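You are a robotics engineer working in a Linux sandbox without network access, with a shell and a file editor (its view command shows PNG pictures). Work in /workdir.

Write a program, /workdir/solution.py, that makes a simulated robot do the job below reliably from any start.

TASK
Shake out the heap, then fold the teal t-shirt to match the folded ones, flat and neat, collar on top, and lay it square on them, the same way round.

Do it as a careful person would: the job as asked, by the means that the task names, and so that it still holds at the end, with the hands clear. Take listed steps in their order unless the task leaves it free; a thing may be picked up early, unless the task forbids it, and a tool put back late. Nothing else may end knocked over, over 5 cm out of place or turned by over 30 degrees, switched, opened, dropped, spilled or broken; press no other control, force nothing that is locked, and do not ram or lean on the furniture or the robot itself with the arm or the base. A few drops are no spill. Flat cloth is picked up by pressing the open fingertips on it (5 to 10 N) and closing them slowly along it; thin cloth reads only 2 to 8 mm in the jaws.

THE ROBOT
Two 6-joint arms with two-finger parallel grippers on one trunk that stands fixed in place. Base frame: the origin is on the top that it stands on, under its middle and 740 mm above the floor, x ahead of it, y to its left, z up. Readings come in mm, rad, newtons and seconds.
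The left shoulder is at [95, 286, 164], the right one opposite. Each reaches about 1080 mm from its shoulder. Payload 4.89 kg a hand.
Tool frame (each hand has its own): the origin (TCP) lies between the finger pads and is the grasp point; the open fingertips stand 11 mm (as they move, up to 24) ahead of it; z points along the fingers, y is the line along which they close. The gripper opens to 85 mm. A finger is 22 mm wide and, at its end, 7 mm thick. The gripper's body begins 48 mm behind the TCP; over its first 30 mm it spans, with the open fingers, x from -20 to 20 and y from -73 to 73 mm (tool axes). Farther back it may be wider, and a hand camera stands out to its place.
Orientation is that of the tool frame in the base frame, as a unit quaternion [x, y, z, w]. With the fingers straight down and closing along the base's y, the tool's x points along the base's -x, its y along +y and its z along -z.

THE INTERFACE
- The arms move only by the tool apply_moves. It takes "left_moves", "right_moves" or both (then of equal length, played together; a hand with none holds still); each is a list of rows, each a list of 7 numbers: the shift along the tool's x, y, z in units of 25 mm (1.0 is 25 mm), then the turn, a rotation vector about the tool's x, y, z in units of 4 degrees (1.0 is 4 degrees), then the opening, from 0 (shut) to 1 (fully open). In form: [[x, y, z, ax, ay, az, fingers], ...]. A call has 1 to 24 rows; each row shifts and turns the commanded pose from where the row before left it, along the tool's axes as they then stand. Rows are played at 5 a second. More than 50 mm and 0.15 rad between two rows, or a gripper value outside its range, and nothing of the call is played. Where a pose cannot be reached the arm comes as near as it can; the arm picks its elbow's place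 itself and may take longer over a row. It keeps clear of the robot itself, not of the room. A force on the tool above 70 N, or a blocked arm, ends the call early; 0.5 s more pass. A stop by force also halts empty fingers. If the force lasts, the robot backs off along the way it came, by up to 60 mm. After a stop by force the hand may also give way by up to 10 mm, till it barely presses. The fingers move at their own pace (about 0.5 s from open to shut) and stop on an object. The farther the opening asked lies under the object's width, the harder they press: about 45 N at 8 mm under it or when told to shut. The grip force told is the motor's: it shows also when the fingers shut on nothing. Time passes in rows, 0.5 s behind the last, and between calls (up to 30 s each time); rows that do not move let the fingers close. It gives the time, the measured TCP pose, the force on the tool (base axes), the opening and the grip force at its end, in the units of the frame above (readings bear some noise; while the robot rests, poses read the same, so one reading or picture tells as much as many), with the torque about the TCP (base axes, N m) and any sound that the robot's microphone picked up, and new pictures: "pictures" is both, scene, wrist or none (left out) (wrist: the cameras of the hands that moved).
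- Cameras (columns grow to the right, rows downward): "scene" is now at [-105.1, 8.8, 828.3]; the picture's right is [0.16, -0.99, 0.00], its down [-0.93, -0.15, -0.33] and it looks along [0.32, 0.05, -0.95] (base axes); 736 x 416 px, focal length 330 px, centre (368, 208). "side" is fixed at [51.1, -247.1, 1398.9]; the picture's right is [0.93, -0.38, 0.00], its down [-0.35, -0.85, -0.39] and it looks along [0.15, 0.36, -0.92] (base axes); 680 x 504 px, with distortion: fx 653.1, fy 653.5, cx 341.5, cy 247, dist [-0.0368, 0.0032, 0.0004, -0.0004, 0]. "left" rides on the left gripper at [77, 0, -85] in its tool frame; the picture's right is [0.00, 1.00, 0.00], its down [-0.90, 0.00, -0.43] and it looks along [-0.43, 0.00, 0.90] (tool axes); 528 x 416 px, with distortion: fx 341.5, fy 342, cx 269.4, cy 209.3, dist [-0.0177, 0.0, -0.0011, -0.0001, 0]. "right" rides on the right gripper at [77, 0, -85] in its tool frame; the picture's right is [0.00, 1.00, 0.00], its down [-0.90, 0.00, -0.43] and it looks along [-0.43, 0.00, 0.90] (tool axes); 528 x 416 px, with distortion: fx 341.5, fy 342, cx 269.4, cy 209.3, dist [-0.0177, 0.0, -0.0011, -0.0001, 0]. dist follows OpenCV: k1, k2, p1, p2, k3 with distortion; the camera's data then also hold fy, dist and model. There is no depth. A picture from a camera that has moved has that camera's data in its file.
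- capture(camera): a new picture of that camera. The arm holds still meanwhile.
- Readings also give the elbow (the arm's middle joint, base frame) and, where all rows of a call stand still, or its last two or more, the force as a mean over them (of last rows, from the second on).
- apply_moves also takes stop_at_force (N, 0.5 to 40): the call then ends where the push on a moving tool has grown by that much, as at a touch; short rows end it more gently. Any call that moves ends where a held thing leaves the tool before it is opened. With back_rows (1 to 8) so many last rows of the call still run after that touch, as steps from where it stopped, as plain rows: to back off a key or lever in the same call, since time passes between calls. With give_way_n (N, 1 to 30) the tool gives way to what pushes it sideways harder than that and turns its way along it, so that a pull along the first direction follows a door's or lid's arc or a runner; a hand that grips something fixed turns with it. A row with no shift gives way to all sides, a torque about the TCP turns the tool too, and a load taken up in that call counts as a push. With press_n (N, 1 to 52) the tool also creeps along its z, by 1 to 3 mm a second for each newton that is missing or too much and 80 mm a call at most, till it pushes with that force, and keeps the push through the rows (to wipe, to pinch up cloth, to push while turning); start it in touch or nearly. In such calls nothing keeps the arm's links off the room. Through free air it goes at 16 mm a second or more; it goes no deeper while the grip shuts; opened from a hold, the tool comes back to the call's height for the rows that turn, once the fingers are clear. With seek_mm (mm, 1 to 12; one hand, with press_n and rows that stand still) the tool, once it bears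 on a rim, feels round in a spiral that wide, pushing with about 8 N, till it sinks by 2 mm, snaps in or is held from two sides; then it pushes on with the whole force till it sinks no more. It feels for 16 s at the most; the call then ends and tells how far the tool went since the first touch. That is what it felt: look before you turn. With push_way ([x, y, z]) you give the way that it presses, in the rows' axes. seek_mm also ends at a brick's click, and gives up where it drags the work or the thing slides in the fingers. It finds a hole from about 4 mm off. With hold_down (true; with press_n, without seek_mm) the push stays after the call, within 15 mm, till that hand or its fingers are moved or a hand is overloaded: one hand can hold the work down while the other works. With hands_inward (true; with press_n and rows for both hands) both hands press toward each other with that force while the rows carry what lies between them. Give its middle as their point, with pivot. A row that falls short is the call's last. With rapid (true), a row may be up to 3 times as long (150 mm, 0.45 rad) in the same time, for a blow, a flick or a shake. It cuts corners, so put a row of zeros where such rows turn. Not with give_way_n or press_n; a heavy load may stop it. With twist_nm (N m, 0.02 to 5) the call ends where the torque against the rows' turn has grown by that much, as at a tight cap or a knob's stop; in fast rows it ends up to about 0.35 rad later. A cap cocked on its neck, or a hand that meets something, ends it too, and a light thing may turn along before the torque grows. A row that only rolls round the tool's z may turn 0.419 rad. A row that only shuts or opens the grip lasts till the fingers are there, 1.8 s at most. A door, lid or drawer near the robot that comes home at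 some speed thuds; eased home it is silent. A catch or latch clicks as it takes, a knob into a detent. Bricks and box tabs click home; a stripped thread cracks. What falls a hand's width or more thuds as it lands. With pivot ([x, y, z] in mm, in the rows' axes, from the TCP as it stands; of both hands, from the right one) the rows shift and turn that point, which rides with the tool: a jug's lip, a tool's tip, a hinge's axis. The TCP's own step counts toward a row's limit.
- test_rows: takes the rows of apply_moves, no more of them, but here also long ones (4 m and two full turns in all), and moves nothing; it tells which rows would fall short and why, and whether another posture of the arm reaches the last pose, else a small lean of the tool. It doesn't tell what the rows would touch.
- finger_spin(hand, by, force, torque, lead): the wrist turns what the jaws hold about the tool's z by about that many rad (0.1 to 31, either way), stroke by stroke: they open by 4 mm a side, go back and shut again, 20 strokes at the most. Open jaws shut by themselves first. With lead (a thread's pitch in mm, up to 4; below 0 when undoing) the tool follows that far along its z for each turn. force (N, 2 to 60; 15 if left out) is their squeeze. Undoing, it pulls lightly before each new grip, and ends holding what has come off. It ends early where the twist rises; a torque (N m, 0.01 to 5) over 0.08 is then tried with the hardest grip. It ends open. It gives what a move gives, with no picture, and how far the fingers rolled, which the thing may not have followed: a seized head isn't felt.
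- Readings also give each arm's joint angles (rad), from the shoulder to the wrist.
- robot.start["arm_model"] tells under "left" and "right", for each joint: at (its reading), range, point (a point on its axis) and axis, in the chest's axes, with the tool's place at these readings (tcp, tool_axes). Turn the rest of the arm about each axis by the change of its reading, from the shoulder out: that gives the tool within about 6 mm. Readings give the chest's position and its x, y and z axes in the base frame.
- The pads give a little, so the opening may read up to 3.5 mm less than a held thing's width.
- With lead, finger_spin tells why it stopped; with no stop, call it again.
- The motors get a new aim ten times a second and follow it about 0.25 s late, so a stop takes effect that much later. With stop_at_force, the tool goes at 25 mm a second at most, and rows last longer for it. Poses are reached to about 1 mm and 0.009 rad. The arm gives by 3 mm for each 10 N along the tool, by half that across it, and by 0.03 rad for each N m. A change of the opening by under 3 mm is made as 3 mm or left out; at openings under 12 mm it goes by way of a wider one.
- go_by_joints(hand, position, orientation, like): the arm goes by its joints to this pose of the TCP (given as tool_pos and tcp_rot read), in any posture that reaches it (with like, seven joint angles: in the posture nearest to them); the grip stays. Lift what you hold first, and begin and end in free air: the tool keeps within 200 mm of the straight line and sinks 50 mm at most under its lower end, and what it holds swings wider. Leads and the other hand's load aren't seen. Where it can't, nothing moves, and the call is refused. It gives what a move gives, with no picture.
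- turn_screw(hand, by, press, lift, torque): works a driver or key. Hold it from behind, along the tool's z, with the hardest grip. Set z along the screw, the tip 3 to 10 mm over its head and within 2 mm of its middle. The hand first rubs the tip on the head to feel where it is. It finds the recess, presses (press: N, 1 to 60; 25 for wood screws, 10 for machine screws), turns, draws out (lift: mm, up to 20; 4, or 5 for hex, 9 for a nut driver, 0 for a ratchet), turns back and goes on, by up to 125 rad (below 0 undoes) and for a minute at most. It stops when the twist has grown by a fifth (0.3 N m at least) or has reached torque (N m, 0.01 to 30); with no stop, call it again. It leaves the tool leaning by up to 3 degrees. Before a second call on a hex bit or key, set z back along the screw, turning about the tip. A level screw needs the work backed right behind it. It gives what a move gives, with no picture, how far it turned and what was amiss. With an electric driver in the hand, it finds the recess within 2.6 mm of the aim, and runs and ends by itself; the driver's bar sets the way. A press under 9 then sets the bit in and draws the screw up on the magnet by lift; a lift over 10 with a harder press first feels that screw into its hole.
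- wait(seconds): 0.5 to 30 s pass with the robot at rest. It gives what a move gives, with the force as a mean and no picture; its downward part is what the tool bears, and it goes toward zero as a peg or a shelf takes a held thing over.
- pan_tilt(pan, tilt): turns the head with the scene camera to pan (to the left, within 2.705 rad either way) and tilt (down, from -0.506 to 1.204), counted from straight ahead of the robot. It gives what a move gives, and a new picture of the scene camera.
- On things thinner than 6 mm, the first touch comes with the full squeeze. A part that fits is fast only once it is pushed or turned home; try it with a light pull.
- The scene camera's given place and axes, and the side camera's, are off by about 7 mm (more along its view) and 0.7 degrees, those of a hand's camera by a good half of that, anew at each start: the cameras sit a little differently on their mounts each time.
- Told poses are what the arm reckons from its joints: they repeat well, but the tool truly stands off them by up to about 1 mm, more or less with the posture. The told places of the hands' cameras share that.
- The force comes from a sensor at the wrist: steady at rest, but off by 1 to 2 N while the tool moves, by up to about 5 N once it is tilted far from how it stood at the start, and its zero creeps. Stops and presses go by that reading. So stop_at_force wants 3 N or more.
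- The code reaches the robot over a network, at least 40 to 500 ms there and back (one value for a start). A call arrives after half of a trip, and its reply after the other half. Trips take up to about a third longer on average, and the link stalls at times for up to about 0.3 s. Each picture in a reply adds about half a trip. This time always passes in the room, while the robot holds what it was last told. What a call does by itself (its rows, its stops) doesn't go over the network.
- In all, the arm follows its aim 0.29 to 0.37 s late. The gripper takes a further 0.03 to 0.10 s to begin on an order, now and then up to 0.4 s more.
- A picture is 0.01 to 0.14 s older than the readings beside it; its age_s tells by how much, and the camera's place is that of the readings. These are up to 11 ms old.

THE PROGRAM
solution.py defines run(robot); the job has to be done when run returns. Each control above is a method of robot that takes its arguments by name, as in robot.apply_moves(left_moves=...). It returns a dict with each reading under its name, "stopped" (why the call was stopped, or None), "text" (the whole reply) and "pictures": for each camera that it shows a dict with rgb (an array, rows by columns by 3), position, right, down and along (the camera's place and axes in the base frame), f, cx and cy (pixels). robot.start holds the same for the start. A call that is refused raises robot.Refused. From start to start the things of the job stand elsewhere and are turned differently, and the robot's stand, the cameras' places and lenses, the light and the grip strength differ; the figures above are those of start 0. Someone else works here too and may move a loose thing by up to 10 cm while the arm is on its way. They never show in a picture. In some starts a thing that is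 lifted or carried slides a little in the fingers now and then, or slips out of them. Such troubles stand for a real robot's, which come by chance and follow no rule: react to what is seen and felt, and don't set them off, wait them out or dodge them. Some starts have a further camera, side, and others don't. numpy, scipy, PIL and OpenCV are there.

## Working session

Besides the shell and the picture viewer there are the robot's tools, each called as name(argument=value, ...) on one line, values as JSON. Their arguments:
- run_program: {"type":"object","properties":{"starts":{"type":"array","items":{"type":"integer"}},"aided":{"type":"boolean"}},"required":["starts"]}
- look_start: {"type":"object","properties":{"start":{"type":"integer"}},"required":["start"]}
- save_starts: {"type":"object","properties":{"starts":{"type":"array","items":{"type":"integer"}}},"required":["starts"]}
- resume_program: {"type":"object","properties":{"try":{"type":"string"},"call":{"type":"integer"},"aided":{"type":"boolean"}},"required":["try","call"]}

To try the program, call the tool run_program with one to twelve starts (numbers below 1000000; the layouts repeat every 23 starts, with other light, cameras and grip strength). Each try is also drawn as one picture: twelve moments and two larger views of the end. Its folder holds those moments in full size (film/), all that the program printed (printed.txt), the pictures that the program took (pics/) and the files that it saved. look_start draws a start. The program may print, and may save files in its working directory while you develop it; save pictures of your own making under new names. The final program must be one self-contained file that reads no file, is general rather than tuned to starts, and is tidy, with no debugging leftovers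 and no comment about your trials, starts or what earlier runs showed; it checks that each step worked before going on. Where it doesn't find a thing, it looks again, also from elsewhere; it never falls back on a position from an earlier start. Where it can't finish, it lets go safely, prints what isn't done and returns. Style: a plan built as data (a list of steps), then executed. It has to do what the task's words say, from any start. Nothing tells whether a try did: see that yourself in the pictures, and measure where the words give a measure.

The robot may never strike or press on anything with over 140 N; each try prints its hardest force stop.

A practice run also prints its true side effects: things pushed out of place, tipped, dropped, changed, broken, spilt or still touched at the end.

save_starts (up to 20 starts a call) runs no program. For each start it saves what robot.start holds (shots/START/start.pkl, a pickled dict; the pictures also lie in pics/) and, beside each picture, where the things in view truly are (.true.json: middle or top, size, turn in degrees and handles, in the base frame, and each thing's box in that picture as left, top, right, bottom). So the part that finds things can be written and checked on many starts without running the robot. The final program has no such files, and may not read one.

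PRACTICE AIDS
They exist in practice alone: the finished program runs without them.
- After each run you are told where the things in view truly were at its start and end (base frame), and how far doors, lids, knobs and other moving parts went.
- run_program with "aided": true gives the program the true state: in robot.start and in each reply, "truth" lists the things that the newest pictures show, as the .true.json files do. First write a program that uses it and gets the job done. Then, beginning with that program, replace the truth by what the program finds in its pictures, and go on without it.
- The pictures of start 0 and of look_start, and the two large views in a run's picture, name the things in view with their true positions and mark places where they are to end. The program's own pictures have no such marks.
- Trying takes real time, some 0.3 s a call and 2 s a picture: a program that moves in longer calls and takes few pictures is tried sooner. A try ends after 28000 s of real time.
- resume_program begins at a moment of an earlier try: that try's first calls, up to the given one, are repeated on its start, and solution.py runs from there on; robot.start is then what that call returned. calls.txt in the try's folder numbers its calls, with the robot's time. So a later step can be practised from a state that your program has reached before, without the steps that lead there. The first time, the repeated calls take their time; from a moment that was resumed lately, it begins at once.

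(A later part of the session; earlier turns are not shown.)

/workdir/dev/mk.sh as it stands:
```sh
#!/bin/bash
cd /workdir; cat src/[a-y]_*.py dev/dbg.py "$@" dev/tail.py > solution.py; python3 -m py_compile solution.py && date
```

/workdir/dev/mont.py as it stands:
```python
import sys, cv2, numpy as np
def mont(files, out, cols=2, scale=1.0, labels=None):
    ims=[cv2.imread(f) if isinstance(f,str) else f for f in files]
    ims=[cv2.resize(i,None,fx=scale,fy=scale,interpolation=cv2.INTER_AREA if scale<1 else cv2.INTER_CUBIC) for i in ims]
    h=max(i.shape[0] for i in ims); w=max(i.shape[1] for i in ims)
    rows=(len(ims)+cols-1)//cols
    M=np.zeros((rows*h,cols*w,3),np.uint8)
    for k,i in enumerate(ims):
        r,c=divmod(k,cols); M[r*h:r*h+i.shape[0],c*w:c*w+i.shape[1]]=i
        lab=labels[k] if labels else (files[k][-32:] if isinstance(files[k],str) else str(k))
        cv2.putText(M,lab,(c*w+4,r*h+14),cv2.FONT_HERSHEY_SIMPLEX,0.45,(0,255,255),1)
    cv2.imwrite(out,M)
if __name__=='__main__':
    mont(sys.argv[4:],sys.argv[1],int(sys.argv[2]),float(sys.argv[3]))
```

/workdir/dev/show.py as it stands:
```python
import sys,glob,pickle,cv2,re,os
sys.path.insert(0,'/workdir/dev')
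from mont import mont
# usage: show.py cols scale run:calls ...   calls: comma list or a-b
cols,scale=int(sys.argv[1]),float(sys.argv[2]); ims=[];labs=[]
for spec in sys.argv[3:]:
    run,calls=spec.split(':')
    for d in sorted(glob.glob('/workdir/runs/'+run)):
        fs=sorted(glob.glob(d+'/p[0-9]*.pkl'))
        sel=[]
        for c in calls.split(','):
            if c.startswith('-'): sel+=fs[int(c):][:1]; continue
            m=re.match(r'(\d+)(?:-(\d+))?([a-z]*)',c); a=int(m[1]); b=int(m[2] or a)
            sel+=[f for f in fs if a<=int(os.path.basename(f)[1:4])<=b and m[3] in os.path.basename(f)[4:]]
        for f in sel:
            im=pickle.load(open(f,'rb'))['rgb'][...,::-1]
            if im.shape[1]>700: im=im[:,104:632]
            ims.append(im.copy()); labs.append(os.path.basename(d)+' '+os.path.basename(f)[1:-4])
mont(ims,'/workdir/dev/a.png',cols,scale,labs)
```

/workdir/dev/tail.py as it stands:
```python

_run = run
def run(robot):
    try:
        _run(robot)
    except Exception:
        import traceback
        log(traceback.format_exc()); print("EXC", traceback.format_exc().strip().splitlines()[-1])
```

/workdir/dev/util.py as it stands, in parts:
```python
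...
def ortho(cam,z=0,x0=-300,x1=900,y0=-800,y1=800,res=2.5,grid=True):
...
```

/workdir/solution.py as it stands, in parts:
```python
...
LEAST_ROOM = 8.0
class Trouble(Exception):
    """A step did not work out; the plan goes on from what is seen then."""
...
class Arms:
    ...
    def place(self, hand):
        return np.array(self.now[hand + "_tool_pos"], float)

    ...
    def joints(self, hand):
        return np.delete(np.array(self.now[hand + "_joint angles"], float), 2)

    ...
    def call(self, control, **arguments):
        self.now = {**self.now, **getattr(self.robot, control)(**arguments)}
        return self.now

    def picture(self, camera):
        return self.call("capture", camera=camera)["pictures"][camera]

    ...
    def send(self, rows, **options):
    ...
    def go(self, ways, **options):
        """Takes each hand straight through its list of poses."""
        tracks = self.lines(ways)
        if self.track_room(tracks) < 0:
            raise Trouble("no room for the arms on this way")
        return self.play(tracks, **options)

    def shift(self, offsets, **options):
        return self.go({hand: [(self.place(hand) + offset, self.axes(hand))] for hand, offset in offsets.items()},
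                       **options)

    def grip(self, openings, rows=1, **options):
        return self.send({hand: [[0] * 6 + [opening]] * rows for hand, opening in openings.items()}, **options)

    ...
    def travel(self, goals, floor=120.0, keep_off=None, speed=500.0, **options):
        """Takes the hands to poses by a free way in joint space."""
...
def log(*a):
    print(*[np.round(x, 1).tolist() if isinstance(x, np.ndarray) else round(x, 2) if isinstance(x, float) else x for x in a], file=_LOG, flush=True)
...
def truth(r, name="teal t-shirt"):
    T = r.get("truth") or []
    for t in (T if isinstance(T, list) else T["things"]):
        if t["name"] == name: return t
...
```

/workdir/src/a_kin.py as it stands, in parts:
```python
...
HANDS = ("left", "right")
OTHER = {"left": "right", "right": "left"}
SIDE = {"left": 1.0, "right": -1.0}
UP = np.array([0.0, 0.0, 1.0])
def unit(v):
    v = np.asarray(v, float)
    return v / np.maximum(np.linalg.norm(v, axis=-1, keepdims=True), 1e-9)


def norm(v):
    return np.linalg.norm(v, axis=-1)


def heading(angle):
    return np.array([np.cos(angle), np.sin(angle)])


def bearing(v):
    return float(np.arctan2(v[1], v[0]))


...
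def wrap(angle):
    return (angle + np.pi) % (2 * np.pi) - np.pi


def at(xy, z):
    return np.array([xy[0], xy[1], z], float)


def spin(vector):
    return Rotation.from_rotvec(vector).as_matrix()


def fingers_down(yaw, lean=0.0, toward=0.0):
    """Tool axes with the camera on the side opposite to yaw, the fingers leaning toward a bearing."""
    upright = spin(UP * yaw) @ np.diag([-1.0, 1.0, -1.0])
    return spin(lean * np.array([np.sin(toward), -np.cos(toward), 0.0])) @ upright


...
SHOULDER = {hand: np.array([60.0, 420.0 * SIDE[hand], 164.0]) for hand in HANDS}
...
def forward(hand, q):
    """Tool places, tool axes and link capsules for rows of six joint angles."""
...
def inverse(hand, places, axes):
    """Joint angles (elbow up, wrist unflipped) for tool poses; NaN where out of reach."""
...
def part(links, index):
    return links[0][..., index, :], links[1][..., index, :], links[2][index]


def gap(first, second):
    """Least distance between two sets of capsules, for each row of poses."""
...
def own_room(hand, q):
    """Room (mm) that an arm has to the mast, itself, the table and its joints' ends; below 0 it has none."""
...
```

```bash
cd /workdir; for s in 12 4 14; do grep -A11 "^#17" runs/007_start$s/log.txt | grep -v "^#1[78]" | cut -c1-190 | sed -n 2,9p; done; python3 dev/show.py 3 0.8 '007_start12:18' '007_start4:18' 007_start14:18 007_start11:24 007_start14:24 007_start18:24
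```

```text
     truth [[293.0, -19.0, 4.0], [380.0, -210.0, 2.0], [287.0, -154.0, 1.0], [380.0, 54.0, 258.0]] neck [381.0, 63.0, 15.0] open 0.22 top 278.0
#19 t=39.4 real=244 cpu=0.6 apply_moves  travel<pinch | r [383, -200, 81] F[0.2, 0.3, 0.7] w45.1
#20 t=40.7 real=252 cpu=0.6 apply_moves  go<pinch | r [383, -198, 29] F[-0.1, 0.4, 0.6] w45.1
#21 t=48.1 real=307 cpu=0.7 apply_moves  pinch | r [384, -198, 29] F[1.1, -0.5, 6.6] w6.3
#22 t=50.5 real=325 cpu=0.7 apply_moves  go<stretch | l [380, 140, 450] F[0.5, -2.4, -0.1] w4.4 | r [382, -300, 447] F[0.0, 1.4, 0.4] w5.9
#23 t=52.3 real=339 cpu=0.7 apply_moves  go<shift<stretch | l [380, 156, 450] F[0.0, -0.7, -0.6] w4.4 | r [382, -317, 448] F[-0.4, -0.5, 1.9] w0.0 STOP stopped in row 3 (left hand): the forc
span 472.81
#24 t=53.7 real=346 cpu=0.7 pan_tilt  corners
     truth [[290.0, -2.0, 1.0], [368.0, -180.0, 2.0], [337.0, -174.0, 1.0], [376.0, 57.0, 255.0]] neck [342.0, 27.0, 17.0] open 0.21 top 279.0
#19 t=40.2 real=236 cpu=0.6 apply_moves  travel<pinch | r [372, -169, 79] F[0.3, -0.7, 0.3] w45.1
#20 t=41.5 real=243 cpu=0.6 apply_moves  go<pinch | r [372, -168, 31] F[-0.6, -0.2, 2.5] w45.1
#21 t=49.0 real=305 cpu=0.7 apply_moves  pinch | r [372, -167, 31] F[-0.2, -0.4, 6.9] w6.7
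#22 t=51.4 real=324 cpu=0.7 apply_moves  go<stretch | l [380, 138, 451] F[0.5, -5.2, -1.5] w7.7 | r [378, -300, 447] F[0.6, 5.5, -1.0] w6.1
#23 t=52.8 real=338 cpu=0.7 apply_moves  go<shift<stretch | l [380, 156, 450] F[0.6, 1.0, -1.1] w7.2 | r [379, -318, 447] F[-0.1, -0.9, -0.3] w0.0 STOP stopped in row 2 (right hand): the hel
span 473.41
#24 t=54.3 real=345 cpu=0.7 pan_tilt  corners
     truth [[354.0, -28.0, 5.0], [397.0, -201.0, 2.0], [346.0, -107.0, 1.0], [381.0, 55.0, 258.0]] neck [352.0, -8.0, 30.0] open 0.2 top 278.0
#19 t=35.0 real=201 cpu=0.6 apply_moves  travel<pinch | r [401, -190, 80] F[0.9, -0.2, -0.5] w44.7
#20 t=36.2 real=206 cpu=0.6 apply_moves  go<pinch | r [400, -190, 30] F[-0.4, -0.2, 1.2] w44.7
#21 t=43.7 real=255 cpu=0.6 apply_moves  pinch | r [401, -189, 29] F[1.0, -1.2, 6.0] w7.2
#22 t=46.0 real=271 cpu=0.6 apply_moves  go<stretch | l [381, 140, 450] F[-0.5, -2.2, 0.0] w4.3 | r [382, -300, 447] F[0.0, 0.6, -1.8] w6.7
#23 t=48.3 real=284 cpu=0.7 apply_moves  go<shift<stretch | l [381, 168, 450] F[-0.3, -2.6, 0.4] w4.1 | r [382, -328, 447] F[-0.2, 1.7, -1.7] w6.4 STOP stopped in row 5 (right hand): the for
span 495.81
#24 t=49.5 real=291 cpu=0.7 pan_tilt  corners
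```

View /workdir/dev/a.png

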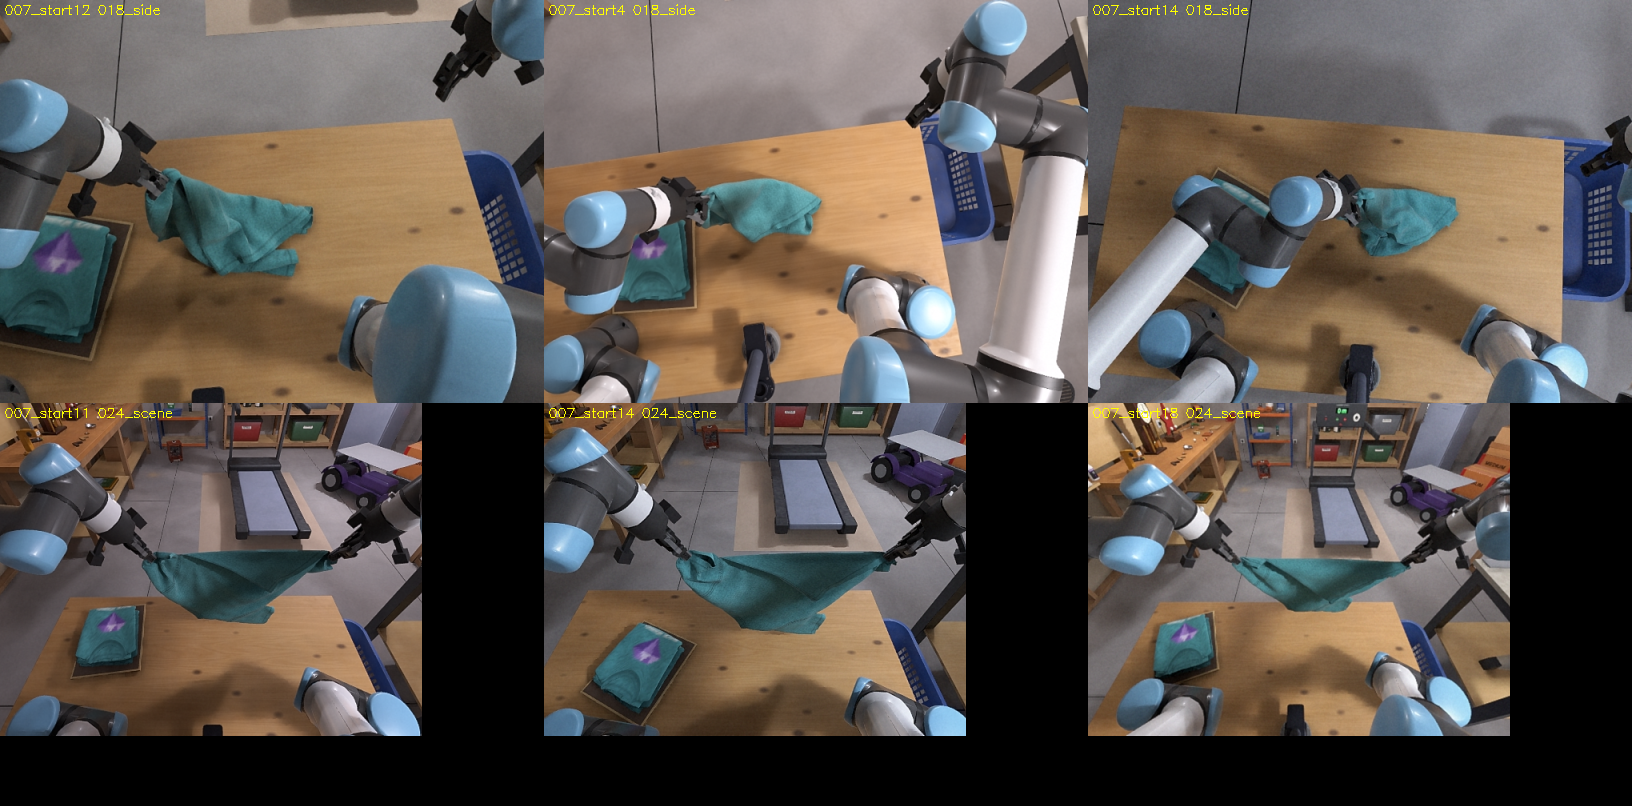

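```bash
cd /workdir; cat > src/c_hold.py <<'E'


# ---------------------------------------------------------------- poses by the fingertips

TIP_AHEAD = 22.0
LEANS = np.array([[0.0, 0.0]] + [size * heading(k * np.pi / 4) for size in (0.17, 0.34, 0.52, 0.7, 0.87) for k in range(8)])


def leaning(yaw, leans):
    """Tool axes for a yaw and lean vectors; a lean vector points where the fingers point, its length is the angle."""
    leans = np.atleast_2d(leans)
    return spin(np.stack([leans[:, 1], -leans[:, 0], 0 * leans[:, 0]], 1)) @ fingers_down(yaw)


def choices(hand, tip, yaw, lean, offsets, keep_off=None):
    """Poses near the wished one that put the fingertips at a point, with their joint angles and costs."""
    axes = leaning(yaw, np.asarray(lean, float) + offsets)
    places = np.asarray(tip, float) - TIP_AHEAD * axes[:, :, 2]
    q = inverse(hand, places, axes)
    room = own_room(hand, q)
    if keep_off is not None:
        room = np.minimum(room, gap(part(forward(hand, np.nan_to_num(q))[2], slice(3, 10)), keep_off) + 15)
    return places, axes, q, norm(offsets) + shortfall(room)


def shortfall(room):
    return np.maximum(0, 28 - room) / 25 + 10 * (room < LEAST_ROOM)


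def settle_poses(wishes, others=None, offsets=None, keep_off=None):
    """The best poses for wishes {hand: (tip, yaw, lean)} and their cost; 10 or more means that none fits."""
    found = {}
    for hand, wish in wishes.items():
        options = choices(hand, *wish, LEANS if offsets is None else offsets[hand], keep_off)
        best = np.argsort(options[3])[:14 if len(wishes) == 2 else None]
        found[hand] = [column[best] for column in options]
    for hand, q in (others or {}).items():
        found.setdefault(hand, [None, None, q[None], np.zeros(1)])
    if len(found) == 1:
        (hand, options), = found.items()
        return {hand: (options[0][0], options[1][0])}, float(options[3][0])
    left, right = (forward(hand, np.nan_to_num(found[hand][2]))[2] for hand in HANDS)
    apart = gap(part((left[0][:, None], left[1][:, None], left[2]), slice(3, 11)), part(right, slice(3, 11)))
    cost = found["left"][3][:, None] + found["right"][3][None] + shortfall(apart)
    index = dict(zip(HANDS, np.unravel_index(np.argmin(cost), cost.shape)))
    return {hand: (found[hand][0][index[hand]], found[hand][1][index[hand]]) for hand in wishes}, float(cost.min())


class Hands(Arms):
    """Moves told by where the fingertips go."""

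    def tip(self, hand):
        return self.place(hand) + TIP_AHEAD * self.axes(hand)[:, 2]

    def yaw(self, hand):
        axes = self.axes(hand)
        swing = np.cross(axes[:, 2], -UP)
        upright = spin(unit(swing) * np.arctan2(norm(swing), -axes[2, 2])) @ axes
        return bearing(-upright[:, 0])

    def poses_for(self, wishes, **options):
        poses, cost = settle_poses(wishes, {hand: self.joints(hand) for hand in HANDS}, **options)
        if cost >= 10:
            raise Trouble("no room for the arms there")
        return poses

    def carry(self, ways, **options):
        """Takes the fingertips straight through lists of (tip, yaw, lean)."""
        stations = [self.poses_for(dict(zip(ways, wishes))) for wishes in zip(*ways.values())]
        return self.go({hand: [station[hand] for station in stations] for hand in ways}, **options)
E
cat > dev/e5.py <<'E'
D = np.radians
def tipz(w): return 24 - 13 * (w / 85) ** 2.2
def goodyaw(h, xy, yaw):
    want = bearing(np.asarray(xy) - SHOULDER[h][:2]) + SIDE[h] * 0.3
    return yaw if abs(wrap(yaw - want)) <= np.pi / 2 else yaw + np.pi
def pinch(A, spots, w=45, press=7, close=1, pics=False):
    spots = {h: (xy, goodyaw(h, xy, y)) for h, (xy, y) in spots.items()}
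    offs = {h: np.outer([0, .15, -.15, .3, -.3], heading(y)) for h, (xy, y) in spots.items()}
    low = A.poses_for({h: (at(xy, 6), y, (0, 0)) for h, (xy, y) in spots.items()}, offsets=offs)
    A.travel({h: (p + 50 * UP, R) for h, (p, R) in low.items()}, opening={h: w / 85 for h in spots})
    A.go({h: [low[h]] for h in spots})
    A.send({h: [[0] * 6 + [w / 85]] * 2 + [[0] * 6 + [w / 85 * (1 - k / close)] for k in range(1, close + 1)] for h in spots}, press_n=press)
def corners(A, tilt=1.05):
    A.call("pan_tilt", pan=0, tilt=tilt); return np.array(truth(A.now)["own_corners"])
def park(A, hands=HANDS):
    A.travel({h: (at((560, 520 * SIDE[h]), 300), fingers_down(0)) for h in hands}, opening={h: 1 for h in hands})
def inl(h, a): return np.array([0.3, -SIDE[h]]) * a
def lay(A, x0, x1, drop, yaws):
    y = {h: A.tip(h)[1] - 3 * SIDE[h] for h in HANDS}; s = np.sign(x1 - x0)
    A.carry({h: [(at((x0, y[h]), drop + 10), yaws[h], inl(h, .2)), (at((x0 + 0.45 * (x1 - x0), y[h]), 0.4 * drop), yaws[h], inl(h, .2)), (at((x1, y[h]), 14), yaws[h], inl(h, .1) + [-0.5 * s, 0])] for h in HANDS})
def release(A):
    A.grip({h: 0.4 for h in HANDS})
    A.shift({h: 60 * UP - 50 * A.axes(h)[:, 2] for h in HANDS}, speed=400); park(A)
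def run(robot):
    A = Hands(robot); c = np.array(truth(robot.start)["centre"][:2]); C = np.array([340., -80.])
    A.travel({"right": (at(c, 120), fingers_down(0.8)), "left": (at((520, 330), 300), fingers_down(-0.5))}, opening={"right": 0.45})
    A.shift({"right": -60 * UP}); A.grip({"right": 0})
    hold = "right"
    for k in range(2):
        free = OTHER[hold]; d = np.array([0.3, 0.95 * SIDE[hold]]); T = C - 60 * d; yw = -0.8 * SIDE[hold]
        A.carry({hold: [(at(T, 400), yw, inl(hold, .2)), (at(T, 590), yw, inl(hold, .4))]}, speed=450)
        P = corners(A, 0.7); i = np.argmin(P[:, 2]) if k == 0 else np.argmin(P[:2, 2]); length = 590 - P[i, 2]; log("length", length)
        A.carry({hold: [(at(T, length - 10), yw, inl(hold, .3)), (at(T + 200 * d, length - 200), yw, inl(hold, .3))]})
        P = corners(A)
        pinch(A, {free: (P[i, :2] + 8 * d, bearing(d) + np.pi / 2 * (k == 1))})
        if k == 0:
            A.send({free: [[0, 0, -1.8, 0, 0, 0, 0]] * 3, hold: [[0] * 6 + [1]] * 3})
            A.travel({hold: (at(C + [150, 380 * SIDE[hold]], 330), fingers_down(-0.5 * SIDE[hold]))})
            hold = free
    yaws = {h: A.yaw(h) for h in HANDS}
    A.carry({h: [(at((330, -80 + (length / 2 - 45) * SIDE[h]), 380), yaws[h], inl(h, .3))] for h in HANDS}, speed=350)
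    A.shift({h: [0, 50 * SIDE[h], 0] for h in HANDS}, stop_at_force=3, speed=50); log("span", norm(A.tip("left") - A.tip("right")))
    P = corners(A, 0.8)
    lay(A, 200, 500, 320, yaws); release(A)
    P = corners(A); A.picture("side"); N = np.array(truth(A.now)["neck"][:2]); cen = np.array(truth(A.now)["centre"][:2])
    S = sorted(P[2:, :2], key=lambda p: -p[1]); spots = {}
    for h, s in zip(HANDS, S):
        spots[h] = ((s + N) / 2 + 5 * unit(cen - N), bearing(s - N))
    pinch(A, spots, w=55)
    sep = A.tip("left") - A.tip("right"); turn = np.pi / 2 - bearing(sep); yaws = {h: A.yaw(h) + turn for h in HANDS}; half = norm(sep) / 2
    A.carry({h: [(A.tip(h) + 150 * UP, A.yaw(h), inl(h, .1)), (at((330, -80 + half * SIDE[h]), 480), yaws[h], inl(h, .3))] for h in HANDS}, speed=350)
    P = corners(A, 0.75)
    lay(A, 130, 560, 420, yaws); release(A)
    corners(A); A.picture("side")
    A.travel({"right": (at((420, -80), 480), fingers_down(0, D(-25), 0))}); A.picture("right")
E
cat > dev/mock.py <<'E'
"""Kinematic stand-in for the robot: checks that a program's calls are well formed and feasible."""
import sys, os, pickle, json, runpy, numpy as np
sys.path.insert(0,'/workdir/src')
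from a_kin import *
class Mock:
    class Refused(Exception): pass
    def __init__(s, n, truths=None):
        s.start=pickle.load(open(f'/workdir/shots/{n}/start.pkl','rb')); s.st=dict(s.start); s.truths=truths or []
        s.start['truth']=json.load(open(f'/workdir/shots/{n}/pics/000_scene.true.json'))['things']; s.st['truth']=s.start['truth']
    def out(s,**k): return {**s.st,'pictures':{},**k}
    def apply_moves(s,**k):
        lim=3 if k.get('rapid') else 1
        for h in HANDS:
            rows=k.get(h+'_moves')
            if not rows: continue
            assert len(rows)<=24
            p=np.array(s.st[h+'_tool_pos'],float); R=Rotation.from_quat(s.st[h+'_tcp_rot']).as_matrix()
            for r in rows:
                r=np.array(r); assert norm(r[:3])*25<=50*lim and np.radians(norm(r[3:6])*4)<=0.15*lim and 0<=r[6]<=1, r
                p=p+R@r[:3]*25; R=R@spin(np.radians(r[3:6]*4))
            q=inverse(h,p,R)[0]
            s.st.update({h+'_tool_pos':p.tolist(),h+'_tcp_rot':Rotation.from_matrix(R).as_quat().tolist(),h+'_joint angles':np.insert(q,2,0).tolist(),h+'_width':max(4.5,85*rows[-1][6])})
            n=len(rows)
        s.st['clock']+=0.7+0.2*n
        return s.out()
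    def capture(s,camera): return {'pictures':{camera:s.start['pictures'][camera]},'stopped':None}
    def pan_tilt(s,pan,tilt):
        s.st['clock']+=1.4
        if s.truths:
            c,nk=s.truths.pop(0); s.st['truth']=[dict(name='teal t-shirt',own_corners=c,neck=nk,centre=np.mean(c,0).tolist(),lies_open=0,top_z=0)]
        return s.out(pictures={'scene':s.start['pictures']['scene']})
    def wait(s,seconds): s.st['clock']+=seconds; return s.out()
if __name__=='__main__':
    os.makedirs('/tmp/mock',exist_ok=True); os.chdir('/tmp/mock')
    T=eval(open(sys.argv[2]).read()) if len(sys.argv)>2 else None
    runpy.run_path('/workdir/solution.py')['run'](Mock(int(sys.argv[1]),T))
    print(''.join(open('log.txt').readlines()[-12:]))
E
cat > /tmp/T.txt <<'E'
[([[0,0,400],[0,0,400],[0,0,300],[0,0,220]],[0,0,0]),([[0,0,400],[0,0,400],[0,0,300],[260,10,2]],[0,0,0]),([[0,0,400],[0,0,100],[0,0,300],[0,0,220]],[0,0,0]),([[0,0,400],[380,-190,2],[0,0,300],[0,0,220]],[0,0,0]),([[0,0,400],[380,-190,2],[0,0,300],[0,0,220]],[0,0,0]),([[300,-80,1],[500,-330,2],[180,-180,1],[500,170,2]],[270,70,0])]
E
dev/mk.sh dev/e5.py; python3 dev/mock.py 14 /tmp/T.txt
```

```text
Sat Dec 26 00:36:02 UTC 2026
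     truth [[300, -80, 1], [500, -330, 2], [180, -180, 1], [500, 170, 2]] neck [270, 70, 0] open 0 top 0
#34 t=56.4 real=0 cpu=0.8 apply_moves  go<carry<lay | l [570, 38, 34] F[0.0, 0.0, 0.0] w4.5 | r [570, -198, 34] F[0.0, 0.0, 0.0] w4.5
#35 t=57.3 real=0 cpu=0.8 apply_moves  grip<release | l [570, 38, 34] F[0.0, 0.0, 0.0] w34.0 | r [570, -198, 34] F[0.0, 0.0, 0.0] w34.0
#36 t=58.4 real=0 cpu=0.8 apply_moves  go<shift<release | l [593, 42, 138] F[0.0, 0.0, 0.0] w34.0 | r [593, -202, 138] F[0.0, 0.0, 0.0] w34.0
#37 t=60.5 real=0 cpu=0.8 apply_moves  travel<park<release | l [560, 520, 300] F[0.0, 0.0, 0.0] w85.0 | r [560, -520, 300] F[0.0, 0.0, 0.0] w85.0
#38 t=61.9 real=0 cpu=0.8 pan_tilt  corners
     truth [[300, -80, 1], [500, -330, 2], [180, -180, 1], [500, 170, 2]] neck [270, 70, 0] open 0 top 0
#39 t=61.9 real=0 cpu=0.8 capture side 
     truth [[300, -80, 1], [500, -330, 2], [180, -180, 1], [500, 170, 2]] neck [270, 70, 0] open 0 top 0
#40 t=63.8 real=0 cpu=0.8 apply_moves  travel | r [420, -80, 480] F[0.0, 0.0, 0.0] w85.0
#41 t=63.8 real=0 cpu=0.8 capture right 
     truth [[300, -80, 1], [500, -330, 2], [180, -180, 1], [500, 170, 2]] neck [270, 70, 0] open 0 top 0
```

run_program(starts=[11,12,14,18,4,20], aided=true)

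```text
start 11: the program ran to its end; ended at 77 s after 41 calls; force stops 0; side effects: none; picture: runs/008_start11/film.png
truly, at the start (base frame, mm): teal t-shirt middle [256.0, 0.0, 30.0], its own corners (two of the hem, then the upper outer ends) [[185.0, 40.0, 2.0], [237.0, -25.0, 5.0], [222.0, -80.0, 1.0], [224.0, 101.0, 1.0]], the middle of its top edge [345.0, -49.0, 9.0], 18% lying open; folded teal t-shirt middle [391.0, 395.0, 40.0], turned 98.0 degrees; folded teal t-shirt middle [379.0, 385.0, 19.0], turned 95.0 degrees; shirt display board middle [386.0, 392.0, 5.0], turned 97.0 degrees
truly, at the end (base frame, mm): teal t-shirt middle [436.0, -98.0, 9.0], its own corners (two of the hem, then the upper outer ends) [[205.0, 19.0, 2.0], [246.0, -188.0, 1.0], [432.0, -208.0, 13.0], [475.0, 50.0, 9.0]], the middle of its top edge [491.0, -90.0, 6.0], 63% lying open; folded teal t-shirt middle [391.0, 395.0, 40.0], turned 98.0 degrees; folded teal t-shirt middle [379.0, 385.0, 19.0], turned 95.0 degrees; shirt display board middle [386.0, 392.0, 5.0], turned 97.0 degrees

start 12: the program ran to its end; ended at 88 s after 41 calls; force stops 0; side effects: none; picture: runs/008_start12/film.png
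truly, at the start (base frame, mm): teal t-shirt middle [372.0, -120.0, 30.0], its own corners (two of the hem, then the upper outer ends) [[292.0, -129.0, 2.0], [372.0, -151.0, 5.0], [392.0, -204.0, 1.0], [288.0, -57.0, 1.0]], the middle of its top edge [473.0, -107.0, 9.0], 18% lying open
truly, at the end (base frame, mm): teal t-shirt middle [432.0, -89.0, 8.0], its own corners (two of the hem, then the upper outer ends) [[198.0, 34.0, 2.0], [225.0, -233.0, 2.0], [444.0, -206.0, 8.0], [472.0, 49.0, 10.0]], the middle of its top edge [491.0, -78.0, 6.0], 67% lying open; folded teal t-shirt middle [320.0, 317.0, 40.0], turned 77.0 degrees; folded teal t-shirt middle [310.0, 319.0, 19.0], turned 75.0 degrees; shirt display board middle [314.0, 315.0, 5.0], turned 76.0 degrees

start 14: the program ran to its end; ended at 81 s after 41 calls; force stops 0; side effects: none; picture: runs/008_start14/film.png
truly, at the start (base frame, mm): teal t-shirt middle [288.0, -47.0, 30.0], its own corners (two of the hem, then the upper outer ends) [[209.0, -37.0, 2.0], [281.0, -77.0, 5.0], [287.0, -134.0, 1.0], [222.0, 34.0, 1.0]], the middle of its top edge [390.0, -59.0, 9.0], 18% lying open; folded teal t-shirt middle [311.0, 369.0, 40.0], turned 66.0 degrees; folded teal t-shirt middle [301.0, 365.0, 19.0], turned 64.0 degrees; shirt display board middle [305.0, 369.0, 5.0], turned 65.0 degrees
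truly, at the end (base frame, mm): teal t-shirt middle [431.0, -93.0, 8.0], its own corners (two of the hem, then the upper outer ends) [[193.0, 36.0, 2.0], [253.0, -210.0, 2.0], [444.0, -209.0, 12.0], [460.0, 57.0, 10.0]], the middle of its top edge [493.0, -86.0, 6.0], 65% lying open; folded teal t-shirt middle [311.0, 369.0, 40.0], turned 66.0 degrees; folded teal t-shirt middle [301.0, 365.0, 19.0], turned 64.0 degrees; shirt display board middle [305.0, 369.0, 5.0], turned 65.0 degrees

start 18: the program ran to its end; ended at 75 s after 41 calls; force stops 0; side effects: none; picture: runs/008_start18/film.png
truly, at the start (base frame, mm): teal t-shirt middle [238.0, -11.0, 30.0], its own corners (two of the hem, then the upper outer ends) [[172.0, 35.0, 2.0], [217.0, -34.0, 5.0], [197.0, -87.0, 1.0], [217.0, 92.0, 1.0]], the middle of its top edge [322.0, -69.0, 9.0], 18% lying open; folded teal t-shirt middle [310.0, 472.0, 40.0], turned 111.0 degrees; folded teal t-shirt middle [301.0, 461.0, 19.0], turned 108.0 degrees; shirt display board middle [306.0, 468.0, 5.0], turned 110.0 degrees
truly, at the end (base frame, mm): teal t-shirt middle [439.0, -97.0, 7.0], its own corners (two of the hem, then the upper outer ends) [[210.0, 27.0, 2.0], [259.0, -212.0, 5.0], [431.0, -188.0, 8.0], [483.0, 40.0, 10.0]], the middle of its top edge [496.0, -83.0, 6.0], 62% lying open; folded teal t-shirt middle [310.0, 472.0, 40.0], turned 111.0 degrees; folded teal t-shirt middle [301.0, 461.0, 19.0], turned 108.0 degrees; shirt display board middle [306.0, 468.0, 5.0], turned 110.0 degrees

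start 4: the program ran to its end; ended at 87 s after 41 calls; force stops 0; side effects: none; picture: runs/008_start4/film.png
truly, at the start (base frame, mm): teal t-shirt middle [288.0, -119.0, 30.0], its own corners (two of the hem, then the upper outer ends) [[207.0, -111.0, 2.0], [281.0, -150.0, 5.0], [289.0, -206.0, 1.0], [219.0, -40.0, 1.0]], the middle of its top edge [389.0, -128.0, 9.0], 18% lying open; folded teal t-shirt middle [279.0, 285.0, 40.0], turned 88.0 degrees
truly, at the end (base frame, mm): teal t-shirt middle [435.0, -76.0, 9.0], its own corners (two of the hem, then the upper outer ends) [[227.0, 62.0, 2.0], [228.0, -193.0, 2.0], [444.0, -183.0, 11.0], [479.0, 75.0, 13.0]], the middle of its top edge [491.0, -84.0, 6.0], 62% lying open

start 20: the program ran to its end; ended at 87 s after 41 calls; force stops 0; side effects: none; picture: runs/008_start20/film.png
truly, at the start (base frame, mm): teal t-shirt middle [268.0, -6.0, 30.0], its own corners (two of the hem, then the upper outer ends) [[190.0, 14.0, 2.0], [257.0, -34.0, 5.0], [257.0, -91.0, 1.0], [212.0, 83.0, 1.0]], the middle of its top edge [367.0, -29.0, 9.0], 18% lying open; folded teal t-shirt middle [370.0, 362.0, 40.0], turned 115.0 degrees; folded teal t-shirt middle [362.0, 353.0, 19.0], turned 112.0 degrees; shirt display board middle [366.0, 357.0, 5.0], turned 113.0 degrees
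truly, at the end (base frame, mm): teal t-shirt middle [427.0, -98.0, 8.0], its own corners (two of the hem, then the upper outer ends) [[193.0, 26.0, 2.0], [230.0, -211.0, 2.0], [437.0, -227.0, 6.0], [468.0, 44.0, 15.0]], the middle of its top edge [503.0, -86.0, 6.0], 67% lying open; folded teal t-shirt middle [370.0, 362.0, 40.0], turned 115.0 degrees; folded teal t-shirt middle [362.0, 353.0, 19.0], turned 112.0 degrees; shirt display board middle [366.0, 357.0, 5.0], turned 113.0 degrees
```

```bash
cd /workdir; for d in runs/008*; do echo $d $(grep -E "length|span|Trouble" $d/log.txt | cut -c1-250); grep -E " pinch \|" $d/log.txt -B1 | cut -c1-150 | grep -o "t=[0-9.]*\|w[0-9.]\+" | tr '\n' ' '; echo; tail -2 $d/log.txt; done; ls runs/008_start18/*.pkl | xargs -n1 basename | tr '\n' ' '; python3 dev/show.py 6 0.6 '008*:-5,-4,-3,-1'
```

```text
runs/008_start11 length 359.0 length 488.0 span 485.03
t=16.4 w45.1 t=19.2 w3.5 t=33.0 w45.1 t=34.6 w3.2 t=53.7 w55.0 w55.0 t=59.9 w3.5 w4.8 
#41 t=76.8 real=413 cpu=1.1 capture right 
     truth [[205.0, 19.0, 2.0], [246.0, -188.0, 1.0], [432.0, -208.0, 13.0], [475.0, 50.0, 9.0]] neck [491.0, -90.0, 6.0] open 0.63 top 40.0
runs/008_start12 length 390.0 length 521.0 span 464.25
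t=17.4 w45.1 t=23.6 w3.7 t=37.3 w45.1 t=43.6 w7.0 t=63.6 w55.1 w55.1 t=69.9 w5.9 w3.3 
#41 t=87.5 real=449 cpu=1.1 capture right 
     truth [[198.0, 34.0, 2.0], [225.0, -233.0, 2.0], [444.0, -206.0, 8.0], [472.0, 49.0, 10.0]] neck [491.0, -78.0, 6.0] open 0.67 top 42.0
runs/008_start14 length 366.0 length 492.0 span 453.69
t=16.1 w45.2 t=22.3 w4.9 t=36.2 w45.2 t=38.6 w5.2 t=58.8 w55.1 w55.1 t=65.0 w3.5 w4.3 
#41 t=81.2 real=434 cpu=1.0 capture right 
     truth [[193.0, 36.0, 2.0], [253.0, -210.0, 2.0], [444.0, -209.0, 12.0], [460.0, 57.0, 10.0]] neck [493.0, -86.0, 6.0] open 0.65 top 46.0
runs/008_start18 length 354.0 length 504.0 span 461.39
t=15.7 w45.3 t=17.5 w2.8 t=30.9 w45.6 t=32.9 w4.0 t=51.6 w55.2 w55.2 t=57.8 w4.0 w3.7 
#41 t=74.7 real=396 cpu=1.0 capture right 
     truth [[210.0, 27.0, 2.0], [259.0, -212.0, 5.0], [431.0, -188.0, 8.0], [483.0, 40.0, 10.0]] neck [496.0, -83.0, 6.0] open 0.62 top 40.0
runs/008_start20 length 367.0 length 486.0 span 479.07
t=17.3 w45.2 t=23.6 w4.4 t=37.8 w45.2 t=44.1 w6.8 t=66.0 w55.2 w55.2 t=69.1 w4.0 w3.2 
#41 t=86.9 real=457 cpu=1.1 capture right 
     truth [[193.0, 26.0, 2.0], [230.0, -211.0, 2.0], [437.0, -227.0, 6.0], [468.0, 44.0, 15.0]] neck [503.0, -86.0, 6.0] open 0.67 top 40.0
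runs/008_start4 length 380.0 length 478.0 span 443.89
t=18.7 w45.1 t=21.4 w3.5 t=36.0 w45.1 t=38.1 w3.5 t=59.8 w54.7 w55.2 t=66.1 w4.0 w4.8 
#41 t=86.2 real=433 cpu=1.0 capture right 
     truth [[227.0, 62.0, 2.0], [228.0, -193.0, 2.0], [444.0, -183.0, 11.0], [479.0, 75.0, 13.0]] neck [491.0, -84.0, 6.0] open 0.62 top 50.0
p005_scene.pkl p007_scene.pkl p014_scene.pkl p016_scene.pkl p022_scene.pkl p027_scene.pkl p028_side.pkl p033_scene.pkl p038_scene.pkl p039_side.pkl p041_right.pkl 
```

```bash
cd /workdir; python3 dev/show.py 6 0.6 '008*:28' '008*:33' '008*:39' '008*:41'
```

```text
(no output)
```

View /workdir/dev/a.png

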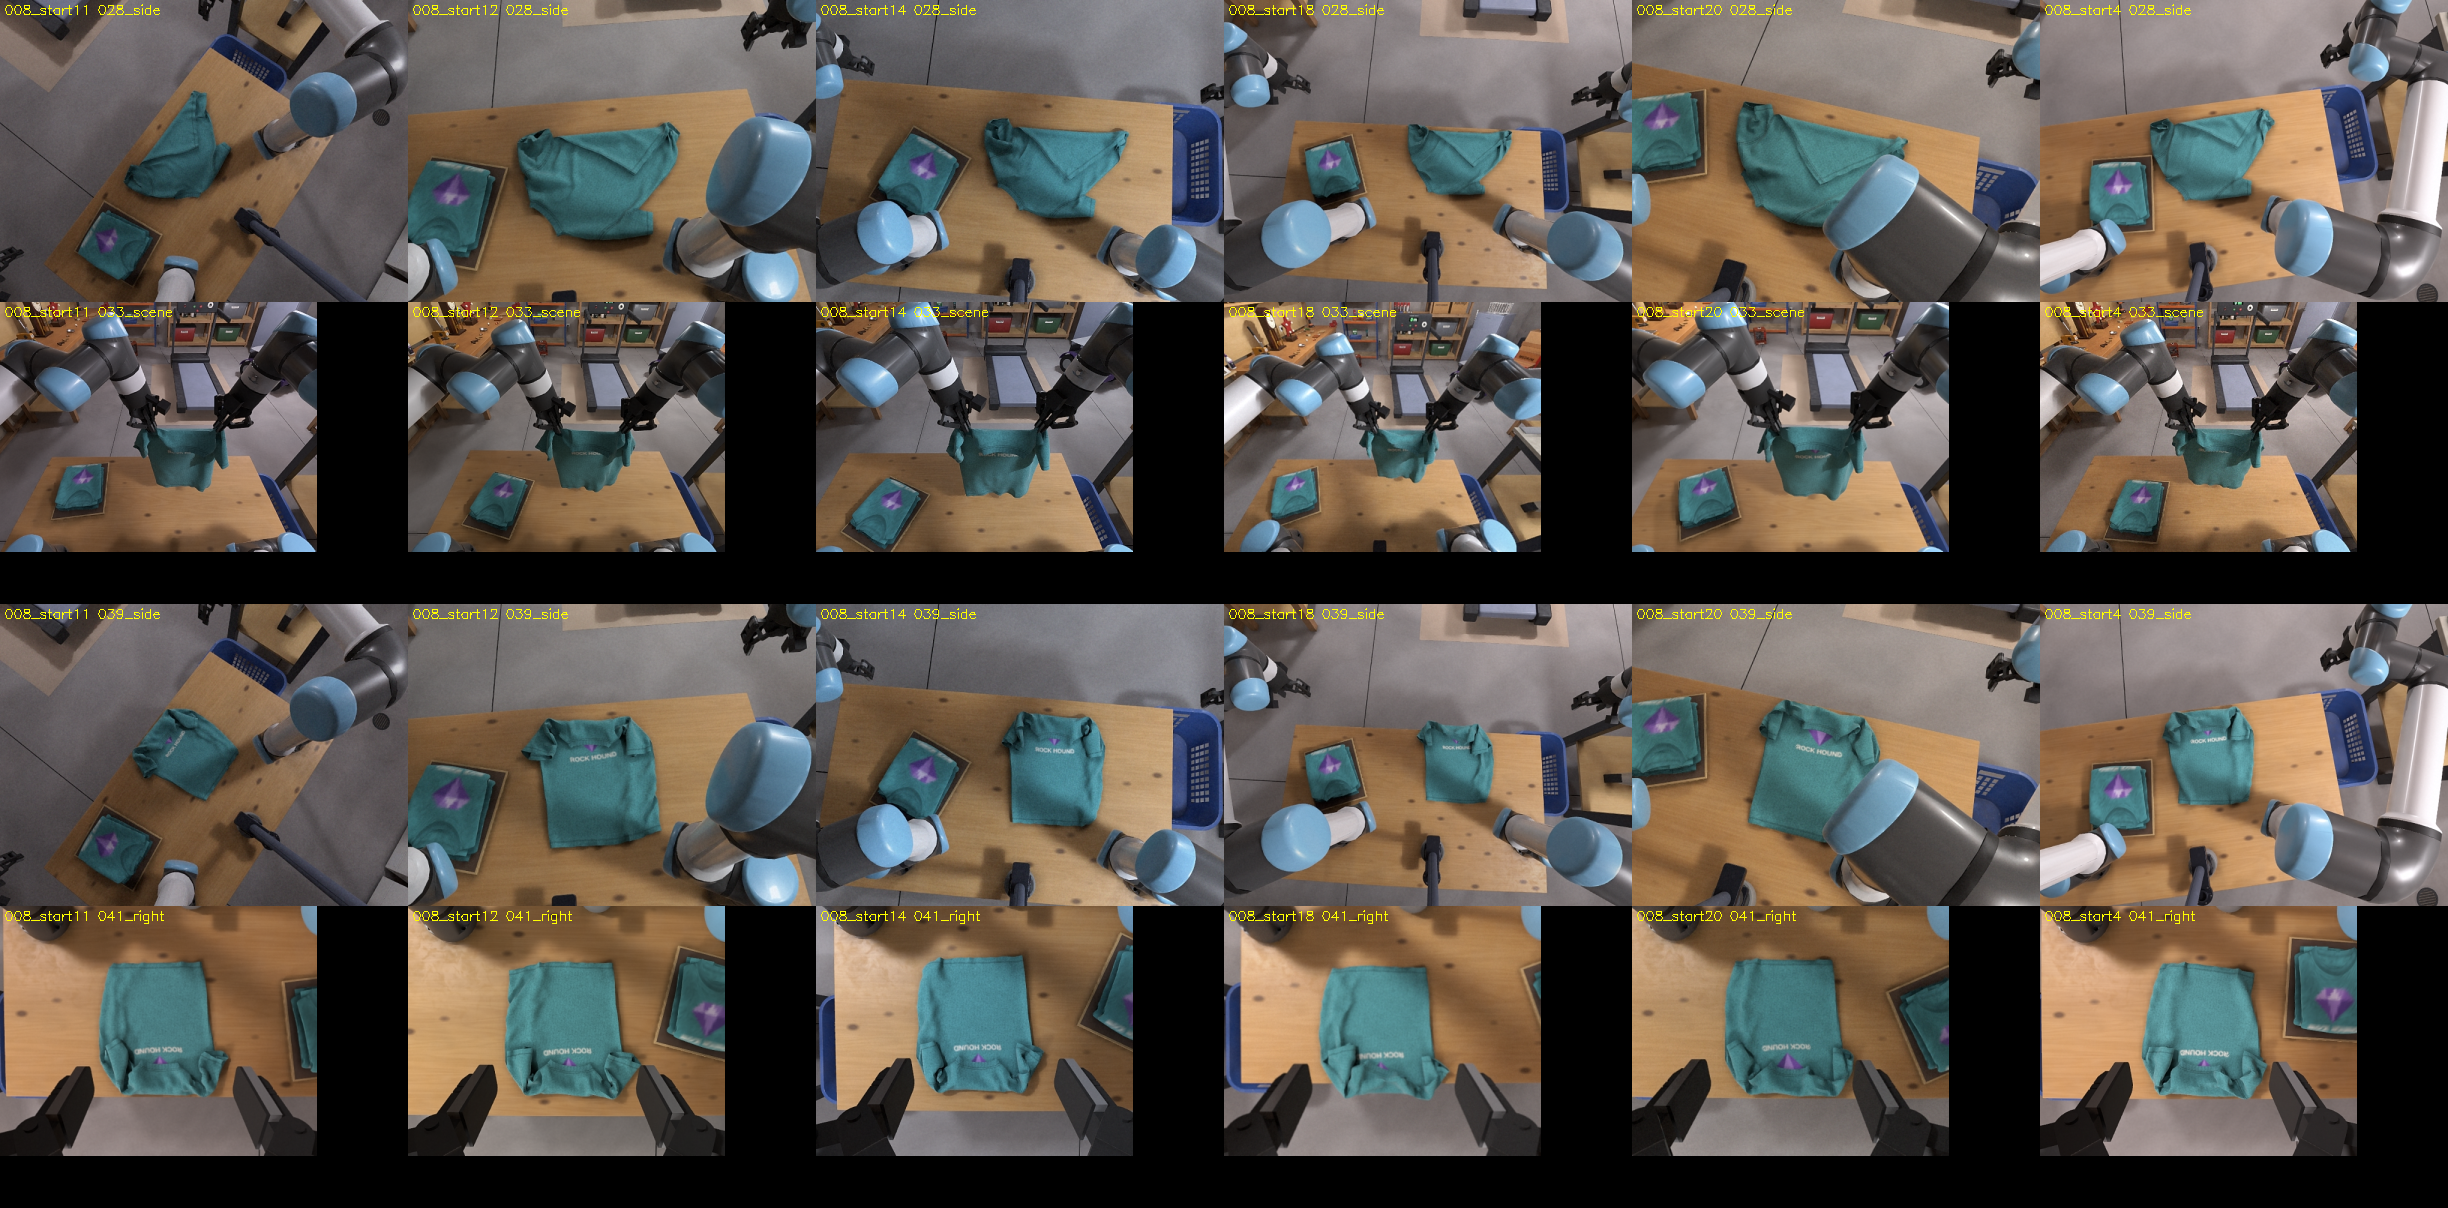

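```bash
cd /workdir; cat > dev/oshow.py <<'E'
import sys,glob,pickle,cv2,re,os
sys.path.insert(0,'/workdir/dev')
from mont import mont; from util import *
# usage: oshow.py cols res x0,x1,y0,y1 run:calls ...
cols,res=int(sys.argv[1]),float(sys.argv[2]); x0,x1,y0,y1=map(float,sys.argv[3].split(',')); ims=[];labs=[]
for spec in sys.argv[4:]:
    run,calls=spec.split(':')
    for d in sorted(glob.glob('/workdir/runs/'+run)):
        fs=sorted(glob.glob(d+'/p[0-9]*.pkl')); sel=[]
        for c in calls.split(','):
            if c.startswith('-'): sel+=fs[int(c):][:1]; continue
            m=re.match(r'(\d+)(?:-(\d+))?([a-z]*)',c); a=int(m[1]); b=int(m[2] or a)
            sel+=[f for f in fs if a<=int(os.path.basename(f)[1:4])<=b and m[3] in os.path.basename(f)[4:]]
        for f in sel:
            p=pickle.load(open(f,'rb')); im=ortho(p,float(os.environ.get('Z',5)),x0,x1,y0,y1,res)
            T=p['state'].get('truth') or []
            for t in (T if isinstance(T,list) else T['things']):
                if t['name']=='teal t-shirt':
                    for k,P in enumerate(t['own_corners']+[t['neck']]):
                        cv2.drawMarker(im,(int((y1-P[1])/res),int((x1-P[0])/res)),[(0,0,255),(0,0,255),(0,255,255),(0,255,255),(255,0,255)][k],cv2.MARKER_CROSS,10,1)
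            ims.append(im); labs.append(os.path.basename(d)+' '+os.path.basename(f)[1:-4])
mont(ims,'/workdir/dev/a.png',cols,1,labs)
E
python3 dev/oshow.py 3 1.1 80,620,-400,240 008_start12:28 008_start14:28 008_start4:28 008_start12:41 008_start14:41 008_start4:41; grep -A1 "^#28" runs/008_start{12,14,4}/log.txt | grep truth
```

```text
runs/008_start12/log.txt-     truth [[369.0, -199.0, 15.0], [481.0, -325.0, 11.0], [239.0, -201.0, 1.0], [503.0, 116.0, 3.0]] neck [264.0, 53.0, 2.0] open 0.67 top 35.0
runs/008_start14/log.txt-     truth [[337.0, -142.0, 13.0], [483.0, -309.0, 12.0], [258.0, -198.0, 1.0], [503.0, 132.0, 11.0]] neck [265.0, 50.0, 2.0] open 0.64 top 36.0
runs/008_start4/log.txt-     truth [[392.0, -181.0, 16.0], [479.0, -313.0, 24.0], [250.0, -180.0, 1.0], [517.0, 128.0, 5.0]] neck [263.0, 72.0, 2.0] open 0.67 top 32.0
```

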